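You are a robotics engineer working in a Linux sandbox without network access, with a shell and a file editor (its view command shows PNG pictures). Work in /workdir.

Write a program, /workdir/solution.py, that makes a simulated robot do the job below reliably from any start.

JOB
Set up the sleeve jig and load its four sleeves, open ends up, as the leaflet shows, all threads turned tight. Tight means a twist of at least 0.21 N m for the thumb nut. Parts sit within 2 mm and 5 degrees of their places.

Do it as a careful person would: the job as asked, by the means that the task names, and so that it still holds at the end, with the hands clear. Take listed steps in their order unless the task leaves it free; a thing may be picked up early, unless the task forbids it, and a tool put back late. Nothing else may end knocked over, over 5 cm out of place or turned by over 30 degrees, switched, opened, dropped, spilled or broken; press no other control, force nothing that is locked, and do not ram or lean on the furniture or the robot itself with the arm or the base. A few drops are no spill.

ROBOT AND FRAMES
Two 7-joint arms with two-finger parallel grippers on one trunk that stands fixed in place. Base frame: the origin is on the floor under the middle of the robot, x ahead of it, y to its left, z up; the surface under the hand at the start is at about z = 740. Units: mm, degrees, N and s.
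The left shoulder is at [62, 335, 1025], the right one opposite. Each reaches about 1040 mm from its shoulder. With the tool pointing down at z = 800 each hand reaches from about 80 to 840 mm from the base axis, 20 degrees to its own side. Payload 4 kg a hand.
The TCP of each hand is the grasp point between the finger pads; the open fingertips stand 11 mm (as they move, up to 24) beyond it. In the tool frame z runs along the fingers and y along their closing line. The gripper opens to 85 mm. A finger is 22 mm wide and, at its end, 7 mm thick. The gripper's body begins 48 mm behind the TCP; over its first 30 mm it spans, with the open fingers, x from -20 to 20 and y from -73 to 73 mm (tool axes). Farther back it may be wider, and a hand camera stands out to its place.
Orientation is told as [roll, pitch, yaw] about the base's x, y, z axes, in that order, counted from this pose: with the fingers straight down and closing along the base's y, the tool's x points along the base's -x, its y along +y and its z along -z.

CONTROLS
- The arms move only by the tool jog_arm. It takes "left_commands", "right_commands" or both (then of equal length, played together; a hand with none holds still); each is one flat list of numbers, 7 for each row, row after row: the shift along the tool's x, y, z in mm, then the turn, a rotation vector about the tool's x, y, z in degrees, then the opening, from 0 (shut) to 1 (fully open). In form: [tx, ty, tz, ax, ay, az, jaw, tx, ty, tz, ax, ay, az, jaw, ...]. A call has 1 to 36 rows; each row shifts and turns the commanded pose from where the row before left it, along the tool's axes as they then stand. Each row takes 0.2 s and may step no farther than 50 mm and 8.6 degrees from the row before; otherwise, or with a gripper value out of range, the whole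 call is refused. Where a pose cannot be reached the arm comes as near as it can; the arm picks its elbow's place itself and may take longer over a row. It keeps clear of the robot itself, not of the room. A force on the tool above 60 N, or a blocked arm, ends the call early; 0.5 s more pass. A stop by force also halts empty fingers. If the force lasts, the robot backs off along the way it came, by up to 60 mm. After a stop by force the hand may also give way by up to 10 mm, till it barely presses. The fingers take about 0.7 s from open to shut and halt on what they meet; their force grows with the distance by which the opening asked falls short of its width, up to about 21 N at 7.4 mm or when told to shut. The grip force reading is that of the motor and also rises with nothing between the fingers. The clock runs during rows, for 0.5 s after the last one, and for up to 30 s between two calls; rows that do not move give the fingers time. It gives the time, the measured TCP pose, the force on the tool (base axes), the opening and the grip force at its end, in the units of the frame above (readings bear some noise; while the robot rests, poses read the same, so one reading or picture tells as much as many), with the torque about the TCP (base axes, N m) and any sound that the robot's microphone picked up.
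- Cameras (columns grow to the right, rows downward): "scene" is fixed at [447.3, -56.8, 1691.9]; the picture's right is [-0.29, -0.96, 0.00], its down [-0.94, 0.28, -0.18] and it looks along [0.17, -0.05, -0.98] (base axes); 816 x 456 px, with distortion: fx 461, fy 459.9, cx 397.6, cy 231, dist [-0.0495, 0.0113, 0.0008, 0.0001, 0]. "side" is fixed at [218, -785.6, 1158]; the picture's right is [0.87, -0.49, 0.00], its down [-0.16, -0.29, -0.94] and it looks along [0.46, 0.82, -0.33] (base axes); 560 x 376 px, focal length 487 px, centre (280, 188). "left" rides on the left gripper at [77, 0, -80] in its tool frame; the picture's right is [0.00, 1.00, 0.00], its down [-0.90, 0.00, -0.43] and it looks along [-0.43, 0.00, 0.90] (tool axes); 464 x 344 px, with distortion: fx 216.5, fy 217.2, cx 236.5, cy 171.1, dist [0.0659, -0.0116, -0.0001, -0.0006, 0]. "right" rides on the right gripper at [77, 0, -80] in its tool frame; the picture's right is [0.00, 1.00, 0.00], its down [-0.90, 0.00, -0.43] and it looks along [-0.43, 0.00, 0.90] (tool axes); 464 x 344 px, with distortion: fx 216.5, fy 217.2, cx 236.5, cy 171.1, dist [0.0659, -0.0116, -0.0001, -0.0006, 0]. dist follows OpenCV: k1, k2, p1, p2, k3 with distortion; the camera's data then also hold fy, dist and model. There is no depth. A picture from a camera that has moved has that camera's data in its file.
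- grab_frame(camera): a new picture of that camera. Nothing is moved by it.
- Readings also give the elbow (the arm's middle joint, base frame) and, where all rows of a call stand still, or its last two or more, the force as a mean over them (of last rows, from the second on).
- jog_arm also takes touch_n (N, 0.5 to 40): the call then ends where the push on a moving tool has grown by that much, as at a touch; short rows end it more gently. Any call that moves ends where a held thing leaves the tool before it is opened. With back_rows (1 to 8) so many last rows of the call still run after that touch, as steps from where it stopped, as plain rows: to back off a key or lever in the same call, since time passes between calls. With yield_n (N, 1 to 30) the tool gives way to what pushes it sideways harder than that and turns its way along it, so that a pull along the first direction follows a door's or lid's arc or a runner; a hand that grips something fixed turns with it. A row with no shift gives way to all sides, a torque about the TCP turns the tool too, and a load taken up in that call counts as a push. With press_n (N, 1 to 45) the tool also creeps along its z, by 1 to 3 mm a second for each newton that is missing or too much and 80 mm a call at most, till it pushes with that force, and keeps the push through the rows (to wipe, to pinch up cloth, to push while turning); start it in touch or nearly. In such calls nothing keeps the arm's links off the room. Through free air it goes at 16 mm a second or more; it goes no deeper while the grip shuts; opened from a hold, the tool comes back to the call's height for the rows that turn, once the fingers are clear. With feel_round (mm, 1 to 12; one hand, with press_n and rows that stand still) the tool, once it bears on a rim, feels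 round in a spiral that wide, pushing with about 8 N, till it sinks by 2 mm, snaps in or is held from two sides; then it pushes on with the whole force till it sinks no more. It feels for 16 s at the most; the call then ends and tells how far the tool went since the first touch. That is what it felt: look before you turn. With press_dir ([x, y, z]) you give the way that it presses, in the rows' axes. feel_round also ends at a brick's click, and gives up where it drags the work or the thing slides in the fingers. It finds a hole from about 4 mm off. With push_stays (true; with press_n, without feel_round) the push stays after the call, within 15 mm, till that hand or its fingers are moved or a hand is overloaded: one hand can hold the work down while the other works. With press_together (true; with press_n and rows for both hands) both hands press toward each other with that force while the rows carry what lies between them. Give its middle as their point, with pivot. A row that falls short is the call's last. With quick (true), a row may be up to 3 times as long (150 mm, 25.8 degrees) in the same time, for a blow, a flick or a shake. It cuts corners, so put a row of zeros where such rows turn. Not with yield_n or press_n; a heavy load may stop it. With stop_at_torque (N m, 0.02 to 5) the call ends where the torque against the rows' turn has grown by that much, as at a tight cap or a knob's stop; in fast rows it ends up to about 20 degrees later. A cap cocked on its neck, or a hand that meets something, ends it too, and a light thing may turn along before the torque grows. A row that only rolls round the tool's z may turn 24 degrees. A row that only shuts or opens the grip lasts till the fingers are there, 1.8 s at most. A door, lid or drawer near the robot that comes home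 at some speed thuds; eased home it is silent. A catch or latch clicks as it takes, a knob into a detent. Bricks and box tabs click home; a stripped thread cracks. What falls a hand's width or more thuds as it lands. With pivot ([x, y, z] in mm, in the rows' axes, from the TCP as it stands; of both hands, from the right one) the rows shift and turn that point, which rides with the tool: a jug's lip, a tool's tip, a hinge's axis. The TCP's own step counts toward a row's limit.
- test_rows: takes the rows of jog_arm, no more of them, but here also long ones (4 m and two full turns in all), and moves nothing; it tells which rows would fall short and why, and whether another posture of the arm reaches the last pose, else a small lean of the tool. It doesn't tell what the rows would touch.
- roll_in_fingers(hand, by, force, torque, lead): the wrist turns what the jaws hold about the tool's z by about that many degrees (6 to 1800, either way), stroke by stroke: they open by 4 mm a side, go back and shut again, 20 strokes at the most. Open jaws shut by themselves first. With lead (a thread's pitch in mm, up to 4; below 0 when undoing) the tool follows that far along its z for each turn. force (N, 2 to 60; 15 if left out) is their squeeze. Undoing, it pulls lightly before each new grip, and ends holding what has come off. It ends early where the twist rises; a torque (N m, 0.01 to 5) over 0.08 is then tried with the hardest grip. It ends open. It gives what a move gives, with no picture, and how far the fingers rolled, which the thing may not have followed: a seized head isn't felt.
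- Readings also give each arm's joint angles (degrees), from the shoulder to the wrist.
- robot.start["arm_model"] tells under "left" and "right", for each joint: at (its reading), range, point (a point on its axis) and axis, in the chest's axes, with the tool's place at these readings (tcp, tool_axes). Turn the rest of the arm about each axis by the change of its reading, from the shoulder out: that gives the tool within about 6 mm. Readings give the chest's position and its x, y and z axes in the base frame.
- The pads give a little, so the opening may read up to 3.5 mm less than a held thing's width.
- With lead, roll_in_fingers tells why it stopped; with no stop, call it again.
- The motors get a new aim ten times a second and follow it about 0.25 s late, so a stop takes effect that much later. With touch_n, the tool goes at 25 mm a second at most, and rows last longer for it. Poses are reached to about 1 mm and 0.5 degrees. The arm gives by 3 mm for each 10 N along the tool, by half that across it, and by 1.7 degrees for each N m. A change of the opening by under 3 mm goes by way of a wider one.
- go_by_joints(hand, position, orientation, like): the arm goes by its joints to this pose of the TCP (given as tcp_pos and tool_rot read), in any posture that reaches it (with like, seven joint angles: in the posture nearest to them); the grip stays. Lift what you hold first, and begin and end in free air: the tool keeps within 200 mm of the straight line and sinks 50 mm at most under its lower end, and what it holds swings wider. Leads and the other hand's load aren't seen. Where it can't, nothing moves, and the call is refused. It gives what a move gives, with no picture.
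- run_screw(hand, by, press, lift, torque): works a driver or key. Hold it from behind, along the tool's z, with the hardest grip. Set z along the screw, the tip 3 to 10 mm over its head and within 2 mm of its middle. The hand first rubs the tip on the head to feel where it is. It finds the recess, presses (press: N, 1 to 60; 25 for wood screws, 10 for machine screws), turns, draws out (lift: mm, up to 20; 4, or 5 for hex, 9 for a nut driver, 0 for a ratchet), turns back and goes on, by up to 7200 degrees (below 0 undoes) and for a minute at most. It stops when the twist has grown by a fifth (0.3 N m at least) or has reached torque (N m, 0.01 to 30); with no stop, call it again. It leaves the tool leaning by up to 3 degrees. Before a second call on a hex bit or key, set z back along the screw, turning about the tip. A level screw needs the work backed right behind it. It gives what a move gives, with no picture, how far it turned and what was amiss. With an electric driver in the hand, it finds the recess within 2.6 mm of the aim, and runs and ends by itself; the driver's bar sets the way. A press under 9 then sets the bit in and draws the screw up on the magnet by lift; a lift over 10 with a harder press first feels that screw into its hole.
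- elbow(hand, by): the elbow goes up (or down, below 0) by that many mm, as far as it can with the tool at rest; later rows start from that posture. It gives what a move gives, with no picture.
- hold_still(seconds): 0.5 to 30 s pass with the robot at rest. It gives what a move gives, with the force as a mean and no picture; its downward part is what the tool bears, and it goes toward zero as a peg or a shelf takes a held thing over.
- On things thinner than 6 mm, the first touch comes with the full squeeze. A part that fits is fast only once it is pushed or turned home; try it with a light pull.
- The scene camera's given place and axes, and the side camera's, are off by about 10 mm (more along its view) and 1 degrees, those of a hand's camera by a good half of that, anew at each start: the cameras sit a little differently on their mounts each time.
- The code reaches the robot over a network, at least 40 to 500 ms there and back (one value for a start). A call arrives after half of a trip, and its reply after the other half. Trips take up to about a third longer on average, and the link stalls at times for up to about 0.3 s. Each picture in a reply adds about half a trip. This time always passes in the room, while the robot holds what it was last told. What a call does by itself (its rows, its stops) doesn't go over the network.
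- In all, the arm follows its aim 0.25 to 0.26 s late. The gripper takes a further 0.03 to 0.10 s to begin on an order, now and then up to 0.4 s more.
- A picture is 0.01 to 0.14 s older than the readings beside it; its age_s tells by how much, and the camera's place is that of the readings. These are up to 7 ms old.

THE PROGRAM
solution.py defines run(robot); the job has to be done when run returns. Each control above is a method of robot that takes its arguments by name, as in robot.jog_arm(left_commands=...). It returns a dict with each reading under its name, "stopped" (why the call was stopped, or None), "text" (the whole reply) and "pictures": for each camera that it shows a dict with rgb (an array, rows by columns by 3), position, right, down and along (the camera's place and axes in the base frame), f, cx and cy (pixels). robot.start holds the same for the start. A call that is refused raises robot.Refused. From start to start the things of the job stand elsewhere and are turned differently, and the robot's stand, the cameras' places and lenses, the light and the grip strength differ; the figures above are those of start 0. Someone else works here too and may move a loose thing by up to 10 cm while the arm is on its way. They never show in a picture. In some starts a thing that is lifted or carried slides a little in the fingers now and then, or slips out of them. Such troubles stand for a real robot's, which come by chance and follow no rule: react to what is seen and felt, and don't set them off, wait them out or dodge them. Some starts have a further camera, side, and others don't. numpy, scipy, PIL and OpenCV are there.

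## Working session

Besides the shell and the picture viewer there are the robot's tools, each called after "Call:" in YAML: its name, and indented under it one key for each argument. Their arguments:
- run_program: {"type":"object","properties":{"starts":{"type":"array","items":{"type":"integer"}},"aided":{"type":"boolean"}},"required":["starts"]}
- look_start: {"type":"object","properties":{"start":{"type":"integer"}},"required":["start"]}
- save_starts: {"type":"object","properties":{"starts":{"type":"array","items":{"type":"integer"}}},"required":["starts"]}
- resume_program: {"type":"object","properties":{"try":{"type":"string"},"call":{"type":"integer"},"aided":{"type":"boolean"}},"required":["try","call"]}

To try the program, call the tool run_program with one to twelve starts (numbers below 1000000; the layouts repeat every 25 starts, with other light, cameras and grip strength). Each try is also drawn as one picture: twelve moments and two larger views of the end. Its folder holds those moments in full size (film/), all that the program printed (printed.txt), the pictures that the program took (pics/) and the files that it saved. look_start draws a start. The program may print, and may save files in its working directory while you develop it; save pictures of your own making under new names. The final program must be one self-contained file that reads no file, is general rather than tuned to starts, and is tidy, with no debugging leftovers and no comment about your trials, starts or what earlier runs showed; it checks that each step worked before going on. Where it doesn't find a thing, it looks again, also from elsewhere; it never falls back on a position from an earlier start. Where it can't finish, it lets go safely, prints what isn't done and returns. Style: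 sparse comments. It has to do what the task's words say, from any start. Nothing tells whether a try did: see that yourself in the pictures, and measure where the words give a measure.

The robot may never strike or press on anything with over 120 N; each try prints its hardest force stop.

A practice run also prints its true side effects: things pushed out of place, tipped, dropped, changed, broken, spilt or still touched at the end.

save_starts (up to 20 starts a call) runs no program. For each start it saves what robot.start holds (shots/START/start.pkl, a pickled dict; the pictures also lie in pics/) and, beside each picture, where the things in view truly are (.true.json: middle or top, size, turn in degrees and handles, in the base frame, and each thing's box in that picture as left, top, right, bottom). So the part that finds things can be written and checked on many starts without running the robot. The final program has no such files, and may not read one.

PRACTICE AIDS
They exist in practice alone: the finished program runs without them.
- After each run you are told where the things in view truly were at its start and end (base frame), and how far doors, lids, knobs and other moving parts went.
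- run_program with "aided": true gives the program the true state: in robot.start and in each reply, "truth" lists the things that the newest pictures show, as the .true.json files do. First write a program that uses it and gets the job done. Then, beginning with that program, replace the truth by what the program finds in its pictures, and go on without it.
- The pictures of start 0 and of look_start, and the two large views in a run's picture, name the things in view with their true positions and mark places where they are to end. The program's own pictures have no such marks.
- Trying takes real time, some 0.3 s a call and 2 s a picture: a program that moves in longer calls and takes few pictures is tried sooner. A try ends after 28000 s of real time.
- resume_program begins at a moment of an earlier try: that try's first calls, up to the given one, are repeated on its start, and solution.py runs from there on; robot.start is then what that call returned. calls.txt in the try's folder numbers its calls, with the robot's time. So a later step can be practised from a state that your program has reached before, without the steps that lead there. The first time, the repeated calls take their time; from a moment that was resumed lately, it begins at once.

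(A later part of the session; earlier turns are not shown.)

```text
xamined aluminium sleeve [ 637.2 -324.8  777.8] [0. 0. 1.] 0.5 1.0 truth-est [-0.2 -0.2  0.2] tilt 0 yaw 90.0
[187 633] kept 0.24 slid 0.4 [-0.8 -0.   2.9] [-0. -1. -0.] 3.03
[187 633] held aluminium sleeve [-0.8 -0.   2.9] [-0.  -0.6 -0. ] truth-est [ 0.5 -0.5  3.8] tilt 0 yaw 120.0 jig [ 0.2  0.5 -0. ] 0.11 0.91
[193 643] gap -2.19 [-1.1  0.9 -0.1]
[196 646] seated? aluminium sleeve 74 mm left of the middle [ 0.6 -0.1 -0.9] 0.52 1.0 open 1.15 truth-est [-0.7  0.3  1.8] tilt 0 yaw 121.0
[196 646] ----- copper sleeve 30 mm left of the middle
[196 646] grip plan right [ 592.8 -325.3  816.9] 90.0 [-0. -0.  0.] (7.4, 25) 64.58 slant 0.0
[198 650] examined copper sleeve [ 593.  -325.   777.8] [-0.  0.  1.] 0.61 0.74 truth-est [-0.  -0.   0.2] tilt 0 yaw 90.0
[206 664] kept 0.33 slid 0.47 [-0.8 -0.1  1.9] [ 0.1 -1.2  0. ] 2.89
[206 664] held copper sleeve [-0.3 -0.2 -0.2] [-0.1  0.2  0. ] truth-est [-0.2 -0.6  0.9] tilt 0 yaw 120.0 jig [ 0.3  0.  -0. ] 0.1 0.79
[209 670] gap 0.7 [0.1 0.  1.4]
[212 673] seated? copper sleeve 30 mm left of the middle [ 0.5 -0.1 -0.3] 0.46 0.83 open 1.29 truth-est [-0.7  0.3  1.2] tilt 0 yaw 120.0
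[212 673] ----- aluminium sleeve 30 mm right of the middle
[212 673] grip plan right [ 592.9 -365.3  816.9] 90.0 [-0. -0.  0.] (7.4, 25) 76.51 slant 0.0
[214 677] examined aluminium sleeve [ 593.2 -365.7  777.7] [-0. -0.  1.] 0.55 1.0 truth-est [-0.2  0.7  0.3] tilt 0 yaw 90.0
[222 691] kept 0.58 slid 0.58 [-0.5 -0.2  0.1] [-0.  -0.4 -0. ] 0.49
[222 691] held aluminium sleeve [-0.2 -0.3 -0.1] [-0.1 -0.7 -0. ] truth-est [0.1 0.8 0.8] tilt 0 yaw 105.0 jig [ 0.2 -0.1 -0. ] 0.08 0.85
[226 699] gap 0.67 [-0.4 -1.   1. ]
[229 702] seated? aluminium sleeve 30 mm right of the middle [-0.1  0.4  0.3] 0.38 1.0 open 1.15 truth-est [-0.2 -1.2  0.6] tilt 0 yaw 105.0
[229 702] ----- copper sleeve 74 mm right of the middle
[229 702] grip plan right [ 636.9 -365.2  816.9] 90.0 [-0. -0.  0.] (7.4, 25) 76.16 slant 0.0
[231 705] examined copper sleeve [ 637.  -365.5  777.7] [ 0. -0.  1.] 0.42 0.68 truth-est [0.  0.5 0.3] tilt 0 yaw 90.0
[239 718] kept 0.65 slid 0.61 [2.6 0.1 1.8] [-0.2  6.8  0. ] 8.38
[239 718] held copper sleeve [-0.1 -0.  -0. ] [-0.  -0.7  0. ] truth-est [-0.2 -0.1  0.6] tilt 0 yaw 105.0 jig [ 0.1 -0.   0. ] 0.1 0.85
[241 724] gap 0.6 [-0.5 -1.3  0. ]
[244 727] seated? copper sleeve 74 mm right of the middle [ 0.1 -0.2 -2.1] 0.5 0.81 open 1.21 truth-est [-0.5  0.4  3. ] tilt 0 yaw 105.0
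The jig is set up and loaded.
real time 995 cpu 58

start 38: the program ran to its end; ended at 807 s after 270 calls; force stops 0; side effects: none; picture: runs/014_start38/film.png
truly, at the start (base frame, mm): blue nest middle [686.0, -191.0, 753.0], turned 12.0 degrees; aluminium sleeve middle [593.0, -465.0, 778.0], turned 90.0 degrees; red nest middle [694.0, -22.0, 753.0], turned 166.0 degrees; copper sleeve middle [593.0, -425.0, 778.0], turned 90.0 degrees; blue nest middle [540.0, -5.0, 753.0], turned -97.0 degrees; aluminium sleeve middle [637.0, -425.0, 778.0], turned 90.0 degrees; red nest middle [577.0, 61.0, 753.0], turned -55.0 degrees; copper sleeve middle [637.0, -465.0, 778.0], turned 90.0 degrees; guide bridge middle [740.0, -220.0, 759.0], turned -90.0 degrees; thumb nut middle [718.0, 81.0, 748.0], turned 87.0 degrees; thumb nut middle [441.0, -90.0, 748.0], turned -127.0 degrees; gripper body middle [598.0, -615.0, 769.0], turned -90.0 degrees
truly, at the end (base frame, mm): blue nest middle [605.0, -250.0, 786.0], turned 11.0 degrees; aluminium sleeve middle [593.0, -465.0, 778.0], turned 90.0 degrees; red nest middle [605.0, -293.0, 786.0], turned 135.0 degrees; copper sleeve middle [593.0, -425.0, 778.0], turned 90.0 degrees; blue nest middle [605.0, -145.0, 786.0], turned -96.0 degrees; aluminium sleeve middle [637.0, -425.0, 778.0], turned 90.0 degrees; red nest middle [605.0, -190.0, 786.0], turned 73.0 degrees; copper sleeve middle [637.0, -465.0, 778.0], turned 90.0 degrees; guide bridge middle [740.0, -220.0, 759.0], turned -90.0 degrees; thumb nut middle [718.0, 81.0, 748.0], turned 87.0 degrees; thumb nut middle [441.0, -90.0, 748.0], turned -127.0 degrees; gripper body middle [598.0, -615.0, 769.0], turned -90.0 degrees
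ht [ 722.  -221.2  793.1] -90.0 [ -0. -25.   0.] [-1.  0.  0.] 130.07
guide bridge: the guide bridge could not be gripped where it was
[185 468] ----- guide bridge
[189 475] bridge [ 741.2 -230.6  759.2] [-0.4 -7.7 -0.2] 0.51 truth-est [-1.2 10.6 -0.2] tilt 0 yaw -90.0
[189 475] dislodge right [ 722.1 -230.6  793.6] -90.0 [ -0. -25.   0.] [-1.  0.  0.] 129.92
guide bridge: the guide bridge could not be gripped where it was
[197 515] ----- guide bridge
[201 522] bridge [ 741.4 -230.7  759.3] [ 0.3 -7.7 -0. ] 0.56 truth-est [-1.4 10.7 -0.3] tilt 0 yaw -90.0
[201 522] dislodge right [ 722.2 -230.7  793.4] -90.0 [ -0. -25.   0.] [-1.  0.  0.] 139.63
guide bridge: the guide bridge could not be gripped where it was
[209 562] ----- guide bridge
[213 569] bridge [ 741.3 -230.5  759.9] [-0.2 -8.6 -0.2] 0.53 truth-est [-1.3 10.5 -0.9] tilt 0 yaw -90.0
[213 569] dislodge right [ 722.1 -230.5  794. ] -90.0 [ -0. -25.   0.] [-1.  0.  0.] 127.37
guide bridge: the guide bridge could not be gripped where it was
[221 608] ----- guide bridge
[225 614] bridge [ 741.3 -230.8  759.6] [-0.2 -7.6 -0.1] 0.52 truth-est [-1.3 10.8 -0.6] tilt 0 yaw -90.0
[225 614] dislodge right [ 722.2 -230.8  793.4] -90.0 [ -0. -25.   0.] [-1.  0.  0.] 132.52
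guide bridge: the guide bridge could not be gripped where it was
[233 655] ----- guide bridge
[237 662] bridge [ 741.2 -230.6  759.8] [ 0.  -7.9 -0.1] 0.54 truth-est [-1.2 10.6 -0.8] tilt 0 yaw -90.0
[237 662] dislodge right [ 722.  -230.6  793.4] -90.0 [ -0. -25.   0.] [-1.  0.  0.] 132.14
guide bridge: the guide bridge could not be gripped where it was
[245 706] ----- guide bridge
[249 713] bridge [ 741.  -230.4  760.6] [ 0.1 -6.8 -0.1] 0.51 truth-est [-1.  10.4 -1.6] tilt 0 yaw -90.0
[249 713] dislodge right [ 721.8 -230.4  793.9] -90.0 [ -0. -25.   0.] [-1.  0.  0.] 126.18
guide bridge: the guide bridge could not be gripped where it was
[257 754] ----- guide bridge
[261 762] bridge [ 741.4 -230.4  759.7] [-0.4 -8.5 -0.2] 0.5 truth-est [-1.4 10.4 -0.7] tilt 0 yaw -90.0
[261 762] dislodge right [ 722.2 -230.4  794.2] -90.0 [ -0. -25.   0.] [-1.  0.  0.] 127.63
guide bridge: the guide bridge could not be gripped where it was
This step could not be finished.
Not done: guide bridge; thumb nut 128 mm left of the middle; thumb nut 128 mm right of the middle; aluminium sleeve 74 mm left of the middle; copper sleeve 30 mm left of the middle; aluminium sleeve 30 mm right of the middle; copper sleeve 74 mm right of the middle
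real time 1158 cpu 309

start 40: the program ran to its end; ended at 722 s after 333 calls; force stops 0; side effects: none; picture: runs/014_start40/film.png
truly, at the start (base frame, mm): blue nest middle [514.0, -119.0, 753.0], turned -69.0 degrees; aluminium sleeve middle [593.0, -315.0, 778.0], turned 90.0 degrees; red nest middle [706.0, 122.0, 753.0], turned -51.0 degrees; copper sleeve middle [593.0, -275.0, 778.0], turned 90.0 degrees; blue nest middle [685.0, -128.0, 753.0], turned -122.0 degrees; aluminium sleeve middle [637.0, -275.0, 778.0], turned 90.0 degrees; red nest middle [465.0, 107.0, 753.0], turned 79.0 degrees; copper sleeve middle [637.0, -315.0, 778.0], turned 90.0 degrees; guide bridge middle [739.0, -53.0, 759.0], turned -90.0 degrees; thumb nut middle [468.0, -6.0, 748.0], turned 127.0 degrees; thumb nut middle [659.0, 128.0, 748.0], turned -91.0 degrees
truly, at the end (base frame, mm): blue nest middle [605.0, 5.0, 786.0], turned -57.0 degrees; aluminium sleeve middle [593.0, -315.0, 778.0], turned 90.0 degrees; red nest middle [605.0, -40.0, 786.0], turned -66.0 degrees; copper sleeve middle [593.0, -275.0, 778.0], turned 90.0 degrees; blue nest middle [605.0, -100.0, 786.0], turned -122.0 degrees; aluminium sleeve middle [637.0, -275.0, 778.0], turned 90.0 degrees; red nest middle [605.0, -144.0, 786.0], turned 54.0 degrees; copper sleeve middle [637.0, -315.0, 778.0], turned 90.0 degrees; guide bridge middle [605.0, -69.0, 814.0], turned -90.0 degrees; thumb nut middle [441.0, -15.0, 754.0], turned -110.0 degrees; thumb nut middle [605.0, 58.0, 827.0], turned -139.0 degrees; gripper body middle [598.0, -465.0, 769.0], turned -90.0 degrees; centring bush middle [545.0, -610.0, 749.0], turned 90.0 degrees; gripper body middle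 [598.0, -545.0, 769.0], turned -90.0 degrees; centring bush middle [600.0, -610.0, 749.0], turned 90.0 degrees
65 0.8 truth-est [ 0.4 -0.2 -0.3] tilt 90 yaw -110.0
[262 610] kept 0.59 slid 0.57 [ 0.3  0.  -1. ] [ 0.  -1.6 -0. ] 0.92
[262 610] set aside 90 [440.2 -14.  740.3] 159.95 [-0.2 -0.5  0. ]
[266 618] ----- thumb nut 128 mm right of the middle
[266 618] grip plan right [444.4 -15.5 768.1] 160.0 [-0. -0.  0.] (28.0, 46) 279.18 slant 90.0
[268 621] examined thumb nut [441.1 -14.7 754.3] [ 0.9 -0.3  0. ] 0.64 0.78 truth-est [ 0.9 -0.3 -0.3] tilt 90 yaw -110.0
[276 630] kept 0.56 slid 0.61 [0.3 0.3 2.4] [0.  1.9 0. ] 2.63
[276 630] set aside 90 [440.2 -14.  740.3] 159.99 [-0.  -0.1  0. ]
[280 638] ----- thumb nut 128 mm right of the middle
[280 638] grip plan right [444.4 -15.5 768.1] 160.0 [ 0.  0. -0.] (28.0, 46) 279.18 slant 90.0
[282 641] examined thumb nut [440.3 -14.3 754.3] [ 0.9 -0.4  0. ] 0.67 0.8 truth-est [ 1.7  0.3 -0.3] tilt 90 yaw -110.0
[289 650] kept 0.59 slid 0.58 [0.3 0.  0.1] [ 0.  -1.2  0. ] 0.82
[289 650] set aside 90 [440.2 -14.  740.3] 159.86 [-0.1 -0.2  0. ]
[293 658] ----- thumb nut 128 mm right of the middle
[293 658] grip plan right [444.4 -15.5 768.1] 160.0 [ 0.  0. -0.] (28.0, 46) 279.17 slant 90.0
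[295 661] examined thumb nut [440.7 -13.4 754.3] [ 0.9 -0.4  0. ] 0.79 0.82 truth-est [ 1.3  0.4 -0.3] tilt 90 yaw -110.0
[302 670] kept 0.59 slid 0.58 [ 0.4  0.  -1.1] [-0. -3.  0.] 1.72
[302 670] set aside 90 [440.2 -14.  740.3] 159.95 [-0.3 -0.7  0. ]
[306 678] ----- thumb nut 128 mm right of the middle
[306 678] grip plan right [444.4 -15.5 768.1] 160.0 [-0. -0.  0.] (28.0, 46) 279.18 slant 90.0
[308 681] examined thumb nut [439.  -15.3 754.3] [ 0.9 -0.3  0. ] 0.69 0.82 truth-est [ 1.   0.3 -0.3] tilt 90 yaw -110.0
[315 690] kept 0.6 slid 0.6 [-0. -0. -0.] [0. 0. 0.] 0.0
[315 690] set aside 90 [440.2 -14.  740.3] 159.9 [-0.1 -0.3  0. ]
[319 698] ----- thumb nut 128 mm right of the middle
[319 698] grip plan right [444.4 -15.5 768.1] 160.0 [-0. -0.  0.] (28.0, 46) 279.17 slant 90.0
[321 701] examined thumb nut [439.8 -15.8 754.3] [ 0.9 -0.3  0. ] 0.7 0.82 truth-est [ 1.2 -0.2 -0.3] tilt 90 yaw -110.0
[328 710] kept 0.56 slid 0.59 [ 0.2 -0.1 -0.1] [ 0. -2. -0.] 1.07
[328 710] set aside 90 [440.2 -14.  740.3] 159.94 [-0.  -0.1  0. ]
This step could not be finished.
the right hand was stopped: out of reach
Not done: thumb nut 128 mm right of the middle; aluminium sleeve 74 mm left of the middle; copper sleeve 30 mm left of the middle; aluminium sleeve 30 mm right of the middle; copper sleeve 74 mm right of the middle
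real time 1039 cpu 93

start 42: the program ran to its end; ended at 884 s after 242 calls; force stops 0; side effects: none; picture: runs/014_start42/film.png
truly, at the start (base frame, mm): blue nest middle [534.0, 20.0, 753.0], turned -23.0 degrees; aluminium sleeve middle [593.0, -415.0, 778.0], turned 90.0 degrees; red nest middle [490.0, -29.0, 753.0], turned 17.0 degrees; copper sleeve middle [593.0, -375.0, 778.0], turned 90.0 degrees; blue nest middle [473.0, 92.0, 753.0], turned 92.0 degrees; aluminium sleeve middle [637.0, -375.0, 778.0], turned 90.0 degrees; red nest middle [675.0, 51.0, 753.0], turned 125.0 degrees; copper sleeve middle [637.0, -415.0, 778.0], turned 90.0 degrees; guide bridge middle [770.0, -155.0, 759.0], turned -91.0 degrees; thumb nut middle [693.0, 115.0, 748.0], turned 159.0 degrees; thumb nut middle [459.0, -138.0, 748.0], turned 23.0 degrees
truly, at the end (base frame, mm): blue nest middle [605.0, -199.0, 786.0], turned -53.0 degrees; aluminium sleeve middle [605.0, -199.0, 813.0], turned 120.0 degrees; red nest middle [605.0, -244.0, 786.0], turned -13.0 degrees; copper sleeve middle [605.0, -140.0, 813.0], turned 120.0 degrees; blue nest middle [605.0, -96.0, 786.0], turned 76.0 degrees; aluminium sleeve middle [606.0, -96.0, 813.0], turned 120.0 degrees; red nest middle [605.0, -140.0, 786.0], turned 125.0 degrees; copper sleeve middle [606.0, -244.0, 813.0], turned 105.0 degrees; guide bridge middle [605.0, -169.0, 814.0], turned -90.0 degrees; thumb nut middle [605.0, -42.0, 827.0], turned 112.0 degrees; thumb nut middle [605.0, -298.0, 827.0], turned -115.0 degrees; gripper body middle [598.0, -565.0, 769.0], turned -90.0 degrees; gripper body middle [598.0, -645.0, 769.0], turned -90.0 degrees; centring bush middle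 [545.0, -710.0, 749.0], turned 90.0 degrees
  778.7] [0. 0. 1.] 0.78 1.0 truth-est [-0.6 -1.  -0.7] tilt 0 yaw 90.0
[178 755] kept 0.61 slid 0.68 [-0.5 -0.1  2.1] [ 0.  -0.7 -0. ] 2.3
[178 755] held aluminium sleeve [ 0.1 -0.2  0.1] [-0.1  0.  -0. ] truth-est [-0.3 -0.8 -0.2] tilt 1 yaw 120.0 jig [-0.2  0.1 -0. ] -0.07 0.98
[181 763] gap 0.87 [-0.6  0.4  1.2]
[184 767] seated? aluminium sleeve 74 mm left of the middle [0.3 0.4 2.6] 0.54 0.93 open 1.46 truth-est [ 0.3 -0.8 -2.6] tilt 0 yaw 120.0
[184 767] ----- copper sleeve 30 mm left of the middle
[184 767] grip plan right [ 593.6 -374.4  817.8] 75.0 [-0.  0.  0.] (7.4, 25) 64.46 slant 0.0
[186 772] examined copper sleeve [ 593.6 -374.1  778.7] [0. 0. 1.] 0.73 0.86 truth-est [-0.6 -0.9 -0.7] tilt 0 yaw 90.0
[195 790] kept 0.58 slid 0.68 [-0.6 -0.4  2. ] [-0.  -0.7 -0. ] 2.39
[195 790] held copper sleeve [-0.1 -0.4 -0. ] [-0.  -0.1  0. ] truth-est [ 0.  -1.  -0.5] tilt 1 yaw 120.0 jig [ 0.1  0.1 -0. ] -0.07 0.97
[200 801] gap 0.77 [ 0.4 -0.3  0.4]
[203 804] seated? copper sleeve 30 mm left of the middle [ 0.1 -0.1 -0.6] 0.62 0.88 open 1.61 truth-est [-0.5 -0.3  0.6] tilt 0 yaw 120.0
[203 804] ----- aluminium sleeve 30 mm right of the middle
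[203 804] grip plan right [ 593.5 -414.4  817.8] 75.0 [-0.  0.  0.] (7.4, 25) 76.41 slant 0.0
[205 809] examined aluminium sleeve [ 593.4 -414.7  778.7] [-0. -0.  1.] 0.64 0.92 truth-est [-0.4 -0.3 -0.7] tilt 0 yaw 90.0
[213 825] kept 0.66 slid 0.7 [-0.3 -0.2  1.8] [-0.1 -0.5  0. ] 2.41
[213 825] held aluminium sleeve [-0.  -0.1 -0. ] [-0.   0.7  0. ] truth-est [-0.6 -0.6 -1. ] tilt 0 yaw 120.0 jig [0.3 0.  0. ] -0.08 0.98
[215 832] gap 2.08 [ 0.4 -0.5  1.1]
[216 834] gap 1.98 [-0.2 -0.8  0.3]
[219 837] seated? aluminium sleeve 30 mm right of the middle [0.6 0.  0.2] 0.54 0.97 open 1.34 truth-est [-0.9  0.5 -0.2] tilt 0 yaw 120.0
[219 837] ----- copper sleeve 74 mm right of the middle
[219 837] grip plan right [ 637.5 -414.4  817.8] 90.0 [-0.  0.  0.] (7.4, 25) 76.06 slant 0.0
[221 842] examined copper sleeve [ 637.5 -414.7  778.7] [ 0. -0.  1.] 0.7 0.82 truth-est [-0.5 -0.3 -0.7] tilt 0 yaw 90.0
[232 862] kept 0.6 slid 0.63 [-0.1 -0.3  0.9] [0.  0.2 0. ] 0.35
[232 862] held copper sleeve [ 0.2 -0.3  0.2] [-0. -0. -0.] truth-est [-0.5 -0.5  0.2] tilt 0 yaw 105.0 jig [0.3 0.  0. ] -0.06 0.95
[238 874] gap 0.43 [-0.7 -0.9  0. ]
[241 878] seated? copper sleeve 74 mm right of the middle [ 0.6  0.  -0.6] 0.6 0.92 open 1.53 truth-est [ 0.1 -0.5  0.6] tilt 0 yaw 105.0
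The jig is set up and loaded.
real time 1147 cpu 58

start 45: the program ran to its end; ended at 900 s after 263 calls; force stops 0; side effects: none; picture: runs/014_start45/film.png
truly, at the start (base frame, mm): blue nest middle [718.0, 145.0, 753.0], turned -33.0 degrees; aluminium sleeve middle [593.0, -415.0, 778.0], turned 90.0 degrees; red nest middle [476.0, -22.0, 753.0], turned 143.0 degrees; copper sleeve middle [593.0, -375.0, 778.0], turned 90.0 degrees; blue nest middle [484.0, 65.0, 753.0], turned -22.0 degrees; aluminium sleeve middle [637.0, -375.0, 778.0], turned 90.0 degrees; red nest middle [453.0, -89.0, 753.0], turned -125.0 degrees; copper sleeve middle [637.0, -415.0, 778.0], turned 90.0 degrees; guide bridge middle [761.0, -185.0, 759.0], turned -89.0 degrees; thumb nut middle [500.0, -140.0, 748.0], turned 80.0 degrees; thumb nut middle [662.0, 149.0, 748.0], turned 145.0 degrees
truly, at the end (base frame, mm): blue nest middle [605.0, -96.0, 786.0], turned -49.0 degrees; aluminium sleeve middle [593.0, -415.0, 778.0], turned 90.0 degrees; red nest middle [605.0, -140.0, 786.0], turned -111.0 degrees; copper sleeve middle [593.0, -375.0, 778.0], turned 90.0 degrees; blue nest middle [605.0, -200.0, 786.0], turned -52.0 degrees; aluminium sleeve middle [637.0, -375.0, 778.0], turned 90.0 degrees; red nest middle [605.0, -244.0, 786.0], turned -140.0 degrees; copper sleeve middle [637.0, -415.0, 778.0], turned 90.0 degrees; guide bridge middle [761.0, -185.0, 759.0], turned -89.0 degrees; thumb nut middle [500.0, -140.0, 748.0], turned 80.0 degrees; thumb nut middle [662.0, 149.0, 748.0], turned 145.0 degrees; gripper body middle [598.0, -565.0, 769.0], turned -90.0 degrees; gripper body middle [598.0, -645.0, 769.0], turned -90.0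 degrees; centring bush middle [545.0, -710.0, 749.0], turned 90.0 degrees
0
[194 592] bridge [ 760.9 -186.6  759.7] [  0.4 -10.9   1.2] 0.55 truth-est [ 0.1  1.6 -0.7] tilt 0 yaw -89.0
[194 592] dislodge right [ 741.7 -186.6  794.5] -90.0 [ -0. -25.   0.] [-1.  0.  0.] 108.15
guide bridge: the guide bridge could not be gripped where it was
[202 639] ----- guide bridge
[206 646] bridge [ 632.2 -533.3  770.8] [ -6.7 -17.6  -4.7] 0.24 truth-est [128.8 348.3 -11.8] tilt 0 yaw -89.0
[206 646] bridge [ 760.8 -184.4  759.6] [  0.  -10.9   1.2] 0.54 truth-est [ 0.2 -0.6 -0.6] tilt 0 yaw -89.0
[206 646] dislodge right [ 741.7 -184.4  794. ] -90.0 [ -0. -25.   0.] [-1.  0.  0.] 114.39
guide bridge: the guide bridge could not be gripped where it was
[214 692] ----- guide bridge
[218 699] bridge [ 629.7 -540.2  766.6] [-7.7  2.  -6.4] 0.27 truth-est [131.3 355.2  -7.6] tilt 0 yaw -89.0
[218 699] bridge [ 760.6 -186.5  760.9] [ 0.6 -9.6  1.3] 0.56 truth-est [ 0.4  1.5 -1.9] tilt 0 yaw -89.0
[218 699] dislodge right [ 741.5 -186.5  795.9] -90.0 [ -0. -25.   0.] [-1.  0.  0.] 96.34
guide bridge: the guide bridge could not be gripped where it was
[226 748] ----- guide bridge
[230 754] bridge [ 629.3 -539.8  766.4] [-6.7 10.3 -7. ] 0.24 truth-est [131.7 354.8  -7.4] tilt 0 yaw -89.0
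[230 754] bridge [ 760.9 -186.8  759.2] [  0.1 -12.5   1.2] 0.55 truth-est [ 0.1  1.8 -0.2] tilt 0 yaw -89.0
[230 754] dislodge right [ 741.8 -186.8  793.8] -90.0 [ -0. -25.   0.] [-1.  0.  0.] 114.49
guide bridge: the guide bridge could not be gripped where it was
[238 798] ----- guide bridge
[242 805] bridge [ 761.2 -184.3  758.7] [ -0.9 -12.9   1. ] 0.49 truth-est [-0.2 -0.7  0.3] tilt 0 yaw -89.0
[242 805] dislodge right [ 742.  -184.3  795.8] -90.0 [ -0. -25.   0.] [-1.  0.  0.] 163.36
guide bridge: the guide bridge could not be gripped where it was
[250 841] ----- guide bridge
[254 848] bridge [ 629.4 -537.1  768. ] [-6.6 -8.5 -4.9] 0.25 truth-est [131.6 352.1  -9. ] tilt 0 yaw -89.0
[254 848] bridge [ 760.7 -186.5  759.7] [  0.3 -10.3   1.2] 0.54 truth-est [ 0.3  1.5 -0.7] tilt 0 yaw -89.0
[254 848] dislodge right [ 741.6 -186.5  794.1] -90.0 [ -0. -25.   0.] [-1.  0.  0.] 109.02
guide bridge: the guide bridge could not be gripped where it was
This step could not be finished.
Not done: guide bridge; thumb nut 128 mm left of the middle; thumb nut 128 mm right of the middle; aluminium sleeve 74 mm left of the middle; copper sleeve 30 mm left of the middle; aluminium sleeve 30 mm right of the middle; copper sleeve 74 mm right of the middle
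real time 1268 cpu 424

start 46: the program ran to its end; ended at 837 s after 275 calls; force stops 0; side effects: none; picture: runs/014_start46/film.png
truly, at the start (base frame, mm): blue nest middle [438.0, 188.0, 753.0], turned 68.0 degrees; aluminium sleeve middle [543.0, -415.0, 778.0], turned 90.0 degrees; red nest middle [433.0, -211.0, 753.0], turned -172.0 degrees; copper sleeve middle [543.0, -375.0, 778.0], turned 90.0 degrees; blue nest middle [743.0, -138.0, 753.0], turned 131.0 degrees; aluminium sleeve middle [587.0, -375.0, 778.0], turned 90.0 degrees; red nest middle [589.0, 92.0, 753.0], turned -143.0 degrees; copper sleeve middle [587.0, -415.0, 778.0], turned 90.0 degrees; guide bridge middle [690.0, -170.0, 759.0], turned -90.0 degrees; thumb nut middle [638.0, -122.0, 748.0], turned 152.0 degrees; thumb nut middle [745.0, -222.0, 748.0], turned 65.0 degrees; gripper body middle [548.0, -565.0, 769.0], turned -90.0 degrees
truly, at the end (base frame, mm): blue nest middle [555.0, -96.0, 786.0], turned 54.0 degrees; aluminium sleeve middle [556.0, -200.0, 813.0], turned 120.0 degrees; red nest middle [555.0, -244.0, 786.0], turned 173.0 degrees; copper sleeve middle [555.0, -139.0, 813.0], turned 120.0 degrees; blue nest middle [555.0, -200.0, 786.0], turned 130.0 degrees; aluminium sleeve middle [555.0, -96.0, 813.0], turned 120.0 degrees; red nest middle [555.0, -140.0, 786.0], turned -157.0 degrees; copper sleeve middle [555.0, -244.0, 813.0], turned 105.0 degrees; guide bridge middle [556.0, -170.0, 814.0], turned -90.0 degrees; thumb nut middle [555.0, -42.0, 827.0], turned -35.0 degrees; thumb nut middle [555.0, -298.0, 827.0], turned -105.0 degrees; gripper body middle [548.0, -565.0, 769.0], turned -90.0 degrees; gripper body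 middle [548.0, -645.0, 769.0], turned -90.0 degrees; centring bush middle [495.0, -710.0, 749.0], turned 90.0 degrees; centring bush middle [550.0, -710.0, 749.0], turned 90.0 degrees
.97
[206 716] gap 15.93 [0.4 1.8 1.1]
[207 719] gap 0.43 [0.2 0.3 1.9]
[210 722] seated? aluminium sleeve 74 mm left of the middle [ 0.3 -0.  -0.9] 0.56 0.96 open 1.92 truth-est [-1.  -0.2  0.9] tilt 0 yaw 120.0
[210 722] ----- copper sleeve 30 mm left of the middle
[210 722] grip plan right [ 543.7 -374.8  817.6] 75.0 [ 0.  0. -0.] (7.4, 25) 64.44 slant 0.0
[212 726] examined copper sleeve [ 543.9 -374.4  778.6] [0. 0. 1.] 0.67 0.84 truth-est [-0.9 -0.6 -0.6] tilt 0 yaw 90.0
[223 745] kept 0.54 slid 0.65 [-0.7 -0.1  2. ] [ 0.  -0.8  0. ] 2.79
[223 745] held copper sleeve [-0.1 -0.2 -0.1] [ 0.   0.4 -0. ] truth-est [ 0.3 -1.   0.6] tilt 0 yaw 120.0 jig [ 0.1 -0.1 -0. ] 0.1 0.9
[226 751] gap 16.11 [-0.1 -0.1 -0.3]
[227 752] gap 15.91 [-1.4 -0.8  0.3]
[231 757] kept 0.56 slid 0.66 [-0.6 -0.2  2. ] [-0.  -0.9  0. ] 2.58
[231 757] held copper sleeve [ 0.1 -0.3  0.1] [ 0.   0.2 -0. ] truth-est [-0.2 -0.2  0.3] tilt 1 yaw 120.0 jig [-0.1  0.1 -0. ] 0.1 0.94
[236 766] gap 0.32 [-0.5 -0.9 -0.1]
[239 770] seated? copper sleeve 30 mm left of the middle [0.3 0.  0.7] 0.67 0.97 open 1.93 truth-est [-1.1  0.7 -0.7] tilt 0 yaw 120.0
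[239 770] ----- aluminium sleeve 30 mm right of the middle
[239 770] grip plan right [ 543.8 -414.8  817.6] 75.0 [ 0.  0. -0.] (7.4, 25) 76.4 slant 0.0
[241 774] examined aluminium sleeve [ 544.1 -415.2  778.5] [ 0. -0.  1.] 0.62 0.9 truth-est [-1.1  0.2 -0.5] tilt 0 yaw 90.0
[250 790] kept 0.72 slid 0.73 [-0.3 -0.3  0.8] [ 0.   0.3 -0. ] 0.2
[250 790] held aluminium sleeve [ 0.1 -0.3  0.1] [-0.1 -0.2 -0. ] truth-est [-0.7 -0.4  0.1] tilt 1 yaw 120.0 jig [-0.  -0.1 -0. ] 0.09 0.99
[254 798] gap -0.39 [-0.6 -0.2  0.9]
[257 801] seated? aluminium sleeve 30 mm right of the middle [ 0.2 -0.1 -1.1] 0.65 0.98 open 1.87 truth-est [-0.2 -0.1  1.1] tilt 0 yaw 120.0
[257 801] ----- copper sleeve 74 mm right of the middle
[257 801] grip plan right [ 587.8 -414.7  817.6] 75.0 [ 0.  0. -0.] (7.4, 25) 76.12 slant 0.0
[259 805] examined copper sleeve [ 587.8 -414.4  778.5] [0. 0. 1.] 0.61 0.74 truth-est [-0.8 -0.6 -0.5] tilt 0 yaw 90.0
[267 819] kept 0.52 slid 0.55 [-0.7 -0.3  1. ] [ 0. -0.  0.] 0.45
[267 819] held copper sleeve [-0.  -0.4 -0. ] [-0.1 -0.3 -0. ] truth-est [-0.4  0.7  0.3] tilt 0 yaw 105.0 jig [ 0.2 -0.1 -0. ] 0.13 0.97
[271 827] gap 1.64 [0.4 0.1 0.3]
[274 830] seated? copper sleeve 74 mm right of the middle [-0.2 -0.1 -2. ] 0.67 0.96 open 1.78 truth-est [-0.8 -0.1  1.9] tilt 0 yaw 105.0
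The jig is set up and loaded.
real time 1106 cpu 64

start 48: the program ran to its end; ended at 1733 s after 630 calls; force stops 0; side effects: none; picture: runs/014_start48/film.png
truly, at the start (base frame, mm): blue nest middle [739.0, -127.0, 753.0], turned 148.0 degrees; aluminium sleeve middle [543.0, -315.0, 778.0], turned 90.0 degrees; red nest middle [332.0, 133.0, 753.0], turned 3.0 degrees; copper sleeve middle [543.0, -275.0, 778.0], turned 90.0 degrees; blue nest middle [484.0, 288.0, 753.0], turned -146.0 degrees; aluminium sleeve middle [587.0, -275.0, 778.0], turned 90.0 degrees; red nest middle [736.0, 135.0, 753.0], turned -33.0 degrees; copper sleeve middle [587.0, -315.0, 778.0], turned 90.0 degrees; guide bridge middle [690.0, -70.0, 759.0], turned -90.0 degrees; thumb nut middle [622.0, 126.0, 748.0], turned 70.0 degrees; thumb nut middle [388.0, -37.0, 748.0], turned 151.0 degrees; gripper body middle [548.0, -465.0, 769.0], turned -90.0 degrees
truly, at the end (base frame, mm): blue nest middle [739.0, -127.0, 753.0], turned 148.0 degrees; aluminium sleeve middle [543.0, -315.0, 778.0], turned 90.0 degrees; red nest middle [555.0, -144.0, 786.0], turned 2.0 degrees; copper sleeve middle [543.0, -275.0, 778.0], turned 90.0 degrees; blue nest middle [555.0, 4.0, 786.0], turned -176.0 degrees; aluminium sleeve middle [587.0, -275.0, 778.0], turned 90.0 degrees; red nest middle [555.0, -40.0, 786.0], turned -33.0 degrees; copper sleeve middle [587.0, -315.0, 778.0], turned 90.0 degrees; guide bridge middle [690.0, -70.0, 759.0], turned -90.0 degrees; thumb nut middle [622.0, 126.0, 748.0], turned 70.0 degrees; thumb nut middle [388.0, -37.0, 748.0], turned 151.0 degrees; gripper body middle [548.0, -465.0, 769.0], turned -90.0 degrees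; centring bush middle [495.0, -610.0, 749.0], turned 90.0 degrees; gripper body middle [548.0, -545.0, 769.0], turned -90.0 degrees; centring bush middle [550.0, -610.0, 749.0], turned 90.0 degrees
25.8] tilt 0 yaw 148.0
blue nest 30 mm right of the middle: no blue nest was found
[421 1147] ----- blue nest 30 mm right of the middle
[442 1202] inspected blue nest [ 528.6 -574.1  808.6] [ 528.6 -574.1  808.6] [0. 0. 1.] 0.0 truth-est [210.4 447.1 -55.6] tilt 0 yaw 148.0
[453 1236] inspected blue nest [ 576.9 -612.9  808.4] [ 571.6 -680.9  779.1] [-0.1  0.  -1. ] 0.05 truth-est [167.4 553.9 -26.1] tilt 0 yaw 148.0
blue nest 30 mm right of the middle: no blue nest was found
[465 1269] ----- blue nest 30 mm right of the middle
[486 1324] inspected blue nest [ 529.6 -575.9  808.3] [ 529.6 -575.9  808.3] [0. 0. 1.] 0.0 truth-est [209.4 448.9 -55.3] tilt 0 yaw 148.0
[497 1357] inspected blue nest [ 579.7 -613.4  807.6] [ 573.3 -680.8  778.2] [-0.1  0.  -1. ] 0.05 truth-est [165.7 553.8 -25.2] tilt 0 yaw 148.0
blue nest 30 mm right of the middle: the left hand was stopped: out of reach
[506 1386] ----- blue nest 30 mm right of the middle
[527 1439] inspected blue nest [ 531.4 -573.1  808.4] [ 531.4 -573.1  808.4] [0. 0. 1.] 0.0 truth-est [207.6 446.1 -55.4] tilt 0 yaw 148.0
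[538 1472] inspected blue nest [ 577.7 -613.4  808. ] [ 574.7 -681.1  777.4] [-1.   0.   0.1] 0.05 truth-est [164.3 554.1 -24.4] tilt 0 yaw 148.0
blue nest 30 mm right of the middle: the left hand was stopped: out of reach
[547 1500] ----- blue nest 30 mm right of the middle
[568 1553] inspected blue nest [ 533.7 -573.   808.4] [ 533.7 -573.   808.4] [0. 0. 1.] 0.0 truth-est [205.3 446.  -55.4] tilt 0 yaw 148.0
[579 1587] inspected blue nest [ 580.  -612.3  808.2] [ 573.  -680.6  779.3] [-0.1  0.  -1. ] 0.06 truth-est [166.  553.6 -26.3] tilt 0 yaw 148.0
blue nest 30 mm right of the middle: the left hand was stopped: out of reach
[588 1614] ----- blue nest 30 mm right of the middle
[609 1667] inspected blue nest [ 530.3 -573.7  808.8] [ 530.3 -573.7  808.8] [0. 0. 1.] 0.0 truth-est [208.7 446.7 -55.8] tilt 0 yaw 148.0
[620 1701] inspected blue nest [ 579.7 -611.8  808.5] [ 577.3 -680.5  774.5] [ 1.  -0.   0.1] 0.05 truth-est [161.7 553.5 -21.5] tilt 0 yaw 148.0
blue nest 30 mm right of the middle: the left hand was stopped: out of reach
This step could not be finished.
Not done: blue nest 30 mm right of the middle; guide bridge; thumb nut 128 mm left of the middle; thumb nut 128 mm right of the middle; aluminium sleeve 74 mm left of the middle; copper sleeve 30 mm left of the middle; aluminium sleeve 30 mm right of the middle; copper sleeve 74 mm right of the middle
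real time 1690 cpu 117
```

```bash
cd /workdir; for r in runs/014*; do echo == $r; grep -v "^\[" $r/printed.txt | uniq -c | head -12 | cut -c1-200; done; grep -h "calibrated\|\] bridge" runs/014*/printed.txt | grep -E "^\[(1|2|3)[0-9] " | cut -c1-150
```

```text
== runs/014_start27
      1 thumb nut 128 mm left of the middle: the fingers missed the thumb nut
      1 aluminium sleeve 30 mm right of the middle: the aluminium sleeve is not seated
      1 aluminium sleeve 30 mm right of the middle: the right hand was stopped: out of reach
      3 aluminium sleeve 30 mm right of the middle: the aluminium sleeve is not as it was seen
      1 The jig is set up and loaded.
      1 real time 1505 cpu 164
== runs/014_start28
      1 The jig is set up and loaded.
      1 real time 1096 cpu 61
== runs/014_start32
      1 The jig is set up and loaded.
      1 real time 1171 cpu 80
== runs/014_start34
      1 The jig is set up and loaded.
      1 real time 1110 cpu 66
== runs/014_start36
      1 thumb nut 128 mm right of the middle: the thumb nut has left its stud
      1 thumb nut 128 mm right of the middle: the right hand was stopped: stopped in row 8 (right hand): the arm was blocked; the commanded pose is now the measured one
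      1 the thumb nut slipped out of the fingers
      1 thumb nut 128 mm right of the middle: the right hand was stopped: stopped in row 8 (right hand): the arm was blocked; the commanded pose is now the measured one
      1 the thumb nut slipped out of the fingers
      1 thumb nut 128 mm right of the middle: the thumb nut has left its stud
      1 thumb nut 128 mm right of the middle: the right hand was stopped: stopped in row 4 (right hand): the arm was blocked; the commanded pose is now the measured one
      1 the thumb nut slipped out of the fingers
      1 thumb nut 128 mm right of the middle: the right hand was stopped: stopped in row 8 (right hand): the arm was blocked; the commanded pose is now the measured one
      1 the thumb nut slipped out of the fingers
      1 thumb nut 128 mm right of the middle: the right hand was stopped: stopped in row 8 (right hand): the arm was blocked; the commanded pose is now the measured one
      1 the thumb nut slipped out of the fingers
== runs/014_start37
      1 The jig is set up and loaded.
      1 real time 995 cpu 58
== runs/014_start38
      1 red nest 30 mm left of the middle: the red nest has slid too far in the fingers
     12 guide bridge: the guide bridge could not be gripped where it was
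      1 This step could not be finished.
      1 Not done: guide bridge; thumb nut 128 mm left of the middle; thumb nut 128 mm right of the middle; aluminium sleeve 74 mm left of the middle; copper sleeve 30 mm left of the middle; aluminium 
      1 real time 1158 cpu 309
== runs/014_start40
      1 blue nest 74 mm left of the middle: the fingers missed the blue nest
      1 thumb nut 128 mm right of the middle: the thumb nut slipped out of the fingers
      1 This step could not be finished.
      1 the right hand was stopped: out of reach
      1 Not done: thumb nut 128 mm right of the middle; aluminium sleeve 74 mm left of the middle; copper sleeve 30 mm left of the middle; aluminium sleeve 30 mm right of the middle; copper sleeve 74 
      1 real time 1039 cpu 93
== runs/014_start42
      1 The jig is set up and loaded.
      1 real time 1147 cpu 58
== runs/014_start45
     12 guide bridge: the guide bridge could not be gripped where it was
      1 This step could not be finished.
      1 Not done: guide bridge; thumb nut 128 mm left of the middle; thumb nut 128 mm right of the middle; aluminium sleeve 74 mm left of the middle; copper sleeve 30 mm left of the middle; aluminium 
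      1 real time 1268 cpu 424
== runs/014_start46
      1 The jig is set up and loaded.
      1 real time 1106 cpu 64
== runs/014_start48
      8 blue nest 30 mm right of the middle: no blue nest was found
      4 blue nest 30 mm right of the middle: the left hand was stopped: out of reach
      1 This step could not be finished.
      1 Not done: blue nest 30 mm right of the middle; guide bridge; thumb nut 128 mm left of the middle; thumb nut 128 mm right of the middle; aluminium sleeve 74 mm left of the middle; copper sleeve
      1 real time 1690 cpu 117
[13 28] calibrated right [-2.4 -0.1  8.5 -0.4 -0.  -0.2] [ 554.8 -219.3  785.3] -0.03 0.59
[19 49] calibrated right [-2.  -0.2  8.5 -0.4 -0.1 -0.3] [ 554.8 -219.4  785.4] 0.02 0.61
[30 83] calibrated left [-1.2 -1.9  9.4 -0.2  0.   0.7] [ 554.3 -218.5  785.1] -0.1 0.86
[30 83] bridge [ 674.9 -219.5  759.1] [-0.2 -2.  -9.4] 0.58 truth-est [ 0.1 -1.5 -0.1] tilt 0 yaw -99.0
[13 31] calibrated right [-0.2  6.1 -4.9  0.   0.5  0.2] [ 655.3 -169.9  786. ] -0.16 0.76
[24 64] calibrated left [-1.8 -4.1  3.4 -0.1  0.4  0.1] [ 656.2 -169.1  784.5] -0.04 0.76
[24 64] bridge [ 790.3 -154.   759.1] [ 0.2 -2.5 -1.7] 0.6 truth-est [-1.3 -0.  -0.1] tilt 0 yaw -92.0
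[13 31] calibrated right [-3.   5.4 -0.9 -0.1 -0.  -0.4] [ 554.4 -170.3  784.9] 0.14 0.62
[19 54] calibrated right [-3.   5.6 -1.  -0.1 -0.  -0.4] [ 554.4 -170.3  784.9] 0.06 0.65
[30 91] calibrated left [-3.2  1.1  0.5 -0.4 -0.3 -0. ] [ 553.9 -170.7  784.5] -0.08 0.87
[30 91] bridge [ 704.6 -152.5  758.1] [ 0.2 -1.5  0.5] 0.61 truth-est [0.4 1.5 0.9] tilt 0 yaw -90.0
[13 28] calibrated right [ 1.8 -0.9 -7.7  0.1 -0.4  0.2] [ 605.3 -120.   784.8] 0.0 0.69
[24 58] calibrated left [-2.  -2.6 -5.7  0.4 -0.4  0.1] [ 605.6 -120.3  784.9] -0.01 0.86
[24 58] bridge [ 740.6 -102.1  758.7] [ 0.1 -1.9  4.1] 0.65 truth-est [-0.6  1.1  0.3] tilt 0 yaw -86.0
[13 26] calibrated right [  6.9  -5.8 -12.4   0.6   0.   -0.5] [604.4 -19.3 785.1] -0.03 0.73
[24 56] calibrated left [-2.3  2.2  4.9  0.4 -0.4  0. ] [603.6 -19.1 784.2] -0.03 0.87
[24 56] bridge [ 761.5 -105.1  757.5] [-5.4 -2.4 -2.3] 0.63 truth-est [ 0.5 -0.9  0.5] tilt 5 yaw -93.0
[13 27] calibrated right [-2.6  6.9 -3.6 -0.2  0.4  0. ] [ 605.2 -120.2  784.3] 0.1 0.64
[24 57] calibrated left [-1.3  5.6  7.4  0.3  0.2 -0.6] [ 605.5 -121.2  783.8] 0.11 0.68
[24 57] bridge [ 735.8 -137.   758.5] [ 0.2 -2.3  3.8] 0.61 truth-est [0.2 1.  0.5] tilt 0 yaw -86.0
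[13 29] calibrated right [ 4.   6.  -1.8  0.1 -0.3  0.2] [ 605.3 -220.4  785.8] -0.08 0.69
[24 60] calibrated left [ 2.4  5.5  2.2  0.3 -0.3  0.6] [ 606.7 -220.6  783.6] -0.08 0.77
[24 60] bridge [ 740.7 -275.4  758.8] [ 0.2 -1.9  0.1] 0.49 truth-est [-0.7 55.4  0.2] tilt 0 yaw -90.0
[13 26] calibrated right [ 0.1  3.3  4.6 -0.  -0.3  0.3] [604.3 -69.6 785.3] 0.15 0.77
[24 56] calibrated left [-0.3  3.7  1.9 -0.2  0.2  0.1] [603.4 -69.9 785. ] -0.09 0.82
[24 56] bridge [737.7 -53.3 758.9] [ 0.1 -1.3 -0.1] 0.68 truth-est [1.3 0.3 0.1] tilt 0 yaw -90.0
[13 32] calibrated right [-0.7  5.2  4.3  0.2  0.3  0.4] [ 605.3 -169.6  785.2] -0.06 0.81
[24 66] calibrated left [ 5.  -0.2  6.1  0.5 -0.5  0.1] [ 605.5 -168.8  785.2] -0.05 0.82
[24 66] bridge [ 770.6 -154.9  759.2] [ 0.1 -1.6 -0.9] 0.72 truth-est [-0.6 -0.1 -0.2] tilt 0 yaw -91.0
[13 27] calibrated right [ 3.5  3.8  1.2 -0.1 -0.4 -0.2] [ 604.6 -170.6  785.1] 0.07 0.62
[19 48] calibrated right [ 3.7  4.   1.  -0.1 -0.5 -0.2] [ 604.7 -170.7  785.3] 0.0 0.65
[30 81] calibrated left [ 1.4 -0.4 -0.4 -0.1 -0.3  0.3] [ 604.8 -171.6  784.6] -0.0 0.68
[30 81] bridge [ 614.1 -503.   772.9] [  1.2 -36.3  14.1] 0.16 truth-est [146.9 318.  -13.9] tilt 0 yaw -89.0
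[13 29] calibrated right [-5.   0.6  8.4 -1.3  0.6  0.1] [ 555.8 -169.7  785.2] 0.13 0.77
[24 60] calibrated left [ 3.7  2.2 -4.  -0.3  0.2 -0.3] [ 556.6 -169.2  784.1] 0.05 0.84
[24 60] bridge [ 690.8 -169.8  759.2] [ 0.  -1.7  0. ] 0.68 truth-est [-0.8 -0.2 -0.2] tilt 0 yaw -90.0
[13 30] calibrated right [-6.4 -2.1 -4.9  0.2 -0.2 -0.6] [554.6 -69.8 784.9] 0.14 0.65
[24 61] calibrated left [ 4.4 -3.2 -0.4 -0.2  0.5  0.3] [554.1 -69.9 783.8] 0.13 0.86
[24 61] bridge [689.4 -70.1 758.2] [ 0.  -2.3  0.2] 0.59 truth-est [0.6 0.1 0.8] tilt 0 yaw -90.0
```

```bash
cd /workdir && sed -n '/thumb nut 128 mm right/,$p' runs/014_start36/printed.txt | head -50 | cut -c1-220
```

```text
[158 437] ----- thumb nut 128 mm right of the middle
[158 437] grip plan right [358.3 172.5 765.4] -15.0 [-0.  0.  0.] (28.0, 46) -20.66 slant 0.0
[161 447] examined thumb nut [358.1 172.5 748.1] [0. 0. 1.] 0.62 1.0 truth-est [-0.1 -0.5 -0.1] tilt 0 yaw -77.0
[169 461] kept 0.16 slid 0.52 [ 0.3 -0.1  9.1] [-0.  4.  0.] 12.43
[169 461] held thumb nut [ 0.3 -0.1  9.1] [-0.   4.2  0. ] truth-est [-0.9 -1.  -0.8] tilt 6 yaw -153.0 jig [-0.1 -0.6 -0. ] -0.04 0.94
[175 468] gap 8.04 [-0.1  0.6  0.1]
[176 469] gap 7.94 [ 0.2 -0.3  0.2]
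thumb nut 128 mm right of the middle: the thumb nut has left its stud
[181 498] ----- thumb nut 128 mm right of the middle
[189 516] inspected thumb nut [ 604.7 -148.5  835. ] [ 604.5 -147.3  834.1] [-0. -0.  1.] 0.51 truth-est [ 0.5 -0.7 -1.1] tilt 0 yaw -55.0
[189 516] rests [ 604.5 -147.3  834.1] [-0. -0.  1.] truth-est [ 0.5 -0.7 -1.1] tilt 0 yaw -55.0
[189 516] grip plan right [ 604.5 -147.3  851.4] -180.0 [ 0. -0.  0.] (28.0, 46) 38.82 slant 0.0
[191 521] examined thumb nut [ 605.1 -147.8  834.1] [-0. -0.  1.] 0.59 0.98 truth-est [-0.1 -0.2 -1.1] tilt 0 yaw -55.0
thumb nut 128 mm right of the middle: the right hand was stopped: stopped in row 8 (right hand): the arm was blocked; the commanded pose is now the measured one
[199 531] kept 0.5 slid 0.6 [ 0.1 -0.6  0.8] [ 0.   4.7 -0. ] 2.68
[199 531] set aside 0 [440.4   8.8 740.1] -150.0 [-0.2  0.6  0. ]
the thumb nut slipped out of the fingers
[200 534] ----- thumb nut 128 mm right of the middle
[208 552] inspected thumb nut [ 604.9 -148.9  833.9] [ 604.6 -147.3  833.2] [-0. -0.  1.] 0.53 truth-est [ 0.4 -0.7 -0.2] tilt 0 yaw -45.0
[208 552] rests [ 604.6 -147.3  833.2] [-0. -0.  1.] truth-est [ 0.4 -0.7 -0.2] tilt 0 yaw -45.0
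[208 552] grip plan right [ 604.3 -148.1  850.5] -111.15 [ 2.6 -1.   0. ] (28.0, 46) 44.15 slant 0.0
[210 558] examined thumb nut [ 604.8 -147.8  833.2] [-0. -0.  1.] 0.7 1.0 truth-est [ 0.2 -0.2 -0.2] tilt 0 yaw -45.0
thumb nut 128 mm right of the middle: the right hand was stopped: stopped in row 8 (right hand): the arm was blocked; the commanded pose is now the measured one
[218 569] kept 0.51 slid 0.54 [-0.  -0.6  0.9] [-0.   1.2  0. ] 0.7
[218 569] set aside 0 [440.4   8.8 740.1] -90.0 [-0.7  0.1  0. ]
the thumb nut slipped out of the fingers
[221 575] ----- thumb nut 128 mm right of the middle
[229 591] inspected thumb nut [ 604.7 -148.9  833.8] [ 604.6 -147.2  833.4] [ 0.  -0.1  1. ] 0.53 truth-est [ 0.4 -0.8 -0.4] tilt 0 yaw -34.0
[229 591] rests [ 604.6 -147.2  833.4] [ 0.  -0.1  1. ] truth-est [ 0.4 -0.8 -0.4] tilt 0 yaw -34.0
[229 591] grip plan right [ 604.7 -148.1  850.7] 98.9 [ 3.   0.5 -0. ] (28.0, 46) 44.99 slant 0.0
[231 598] examined thumb nut [ 604.3 -146.4  833.4] [ 0.  -0.1  1. ] 0.55 0.55 truth-est [ 0.7 -1.6 -0.4] tilt 0 yaw -34.0
[240 609] kept 0.37 slid 0.7 [0.1 0.2 8.2] [ 0.1  0.4 -0. ] 10.81
[240 609] held thumb nut [0.1 0.2 8.2] [ 0.1  0.5 -0. ] truth-est [ 0.1 -0.2 -1. ] tilt 0 yaw -45.0 jig [ 0.2 -0.2 -0. ] -0.03 0.92
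[246 617] gap 7.35 [ 7.7 -2.4 -8.7]
thumb nut 128 mm right of the middle: the thumb nut has left its stud
[251 668] ----- thumb nut 128 mm right of the middle
[259 686] inspected thumb nut [ 604.5 -148.4  834.3] [ 604.8 -147.1  831.2] [-0.  -0.1  1. ] 0.38 truth-est [ 0.2 -0.9 -0.2] tilt 0 yaw -126.0
[259 686] rests [ 604.8 -147.1  831.2] [-0.  -0.1  1. ] truth-est [ 0.2 -0.9 -0.2] tilt 0 yaw -126.0
[259 686] grip plan right [ 604.7 -149.5  848.4] -93.38 [ 7.9 -0.5  0. ] (28.0, 46) 50.12 slant 0.0
[261 693] examined thumb nut [ 604.6 -147.2  831.2] [-0.  -0.1  1. ] 0.53 1.0 truth-est [ 0.4 -0.8 -0.2] tilt 0 yaw -126.0
thumb nut 128 mm right of the middle: the right hand was stopped: stopped in row 4 (right hand): the arm was blocked; the commanded pose is now the measured one
[270 705] kept 0.43 slid 0.51 [ 0.3 -0.4  1. ] [-0.   3.4  0. ] 2.05
[270 705] set aside 0 [440.4   8.8 740.1] -60.0 [-0.4 -0.1  0. ]
the thumb nut slipped out of the fingers
[273 712] ----- thumb nut 128 mm right of the middle
[281 728] inspected thumb nut [ 604.9 -148.9  833.5] [ 604.5 -147.2  831.7] [ 0.  -0.1  1. ] 0.51 truth-est [ 0.5 -0.8 -0.7] tilt 0 yaw -118.0
[281 728] rests [ 604.5 -147.2  831.7] [ 0.  -0.1  1. ] truth-est [ 0.5 -0.8 -0.7] tilt 0 yaw -118.0
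[281 728] grip plan right [ 604.6 -148.2  849. ] 96.16 [ 3.1  0.3 -0. ] (28.0, 46) 45.27 slant 0.0
[283 736] examined thumb nut [ 604.5 -146.5  831.7] [ 0.  -0.1  1. ] 0.6 0.82 truth-est [ 0.5 -1.5 -0.7] tilt 0 yaw -118.0
thumb nut 128 mm right of the middle: the right hand was stopped: stopped in row 8 (right hand): the arm was blocked; the commanded pose is now the measured one
```

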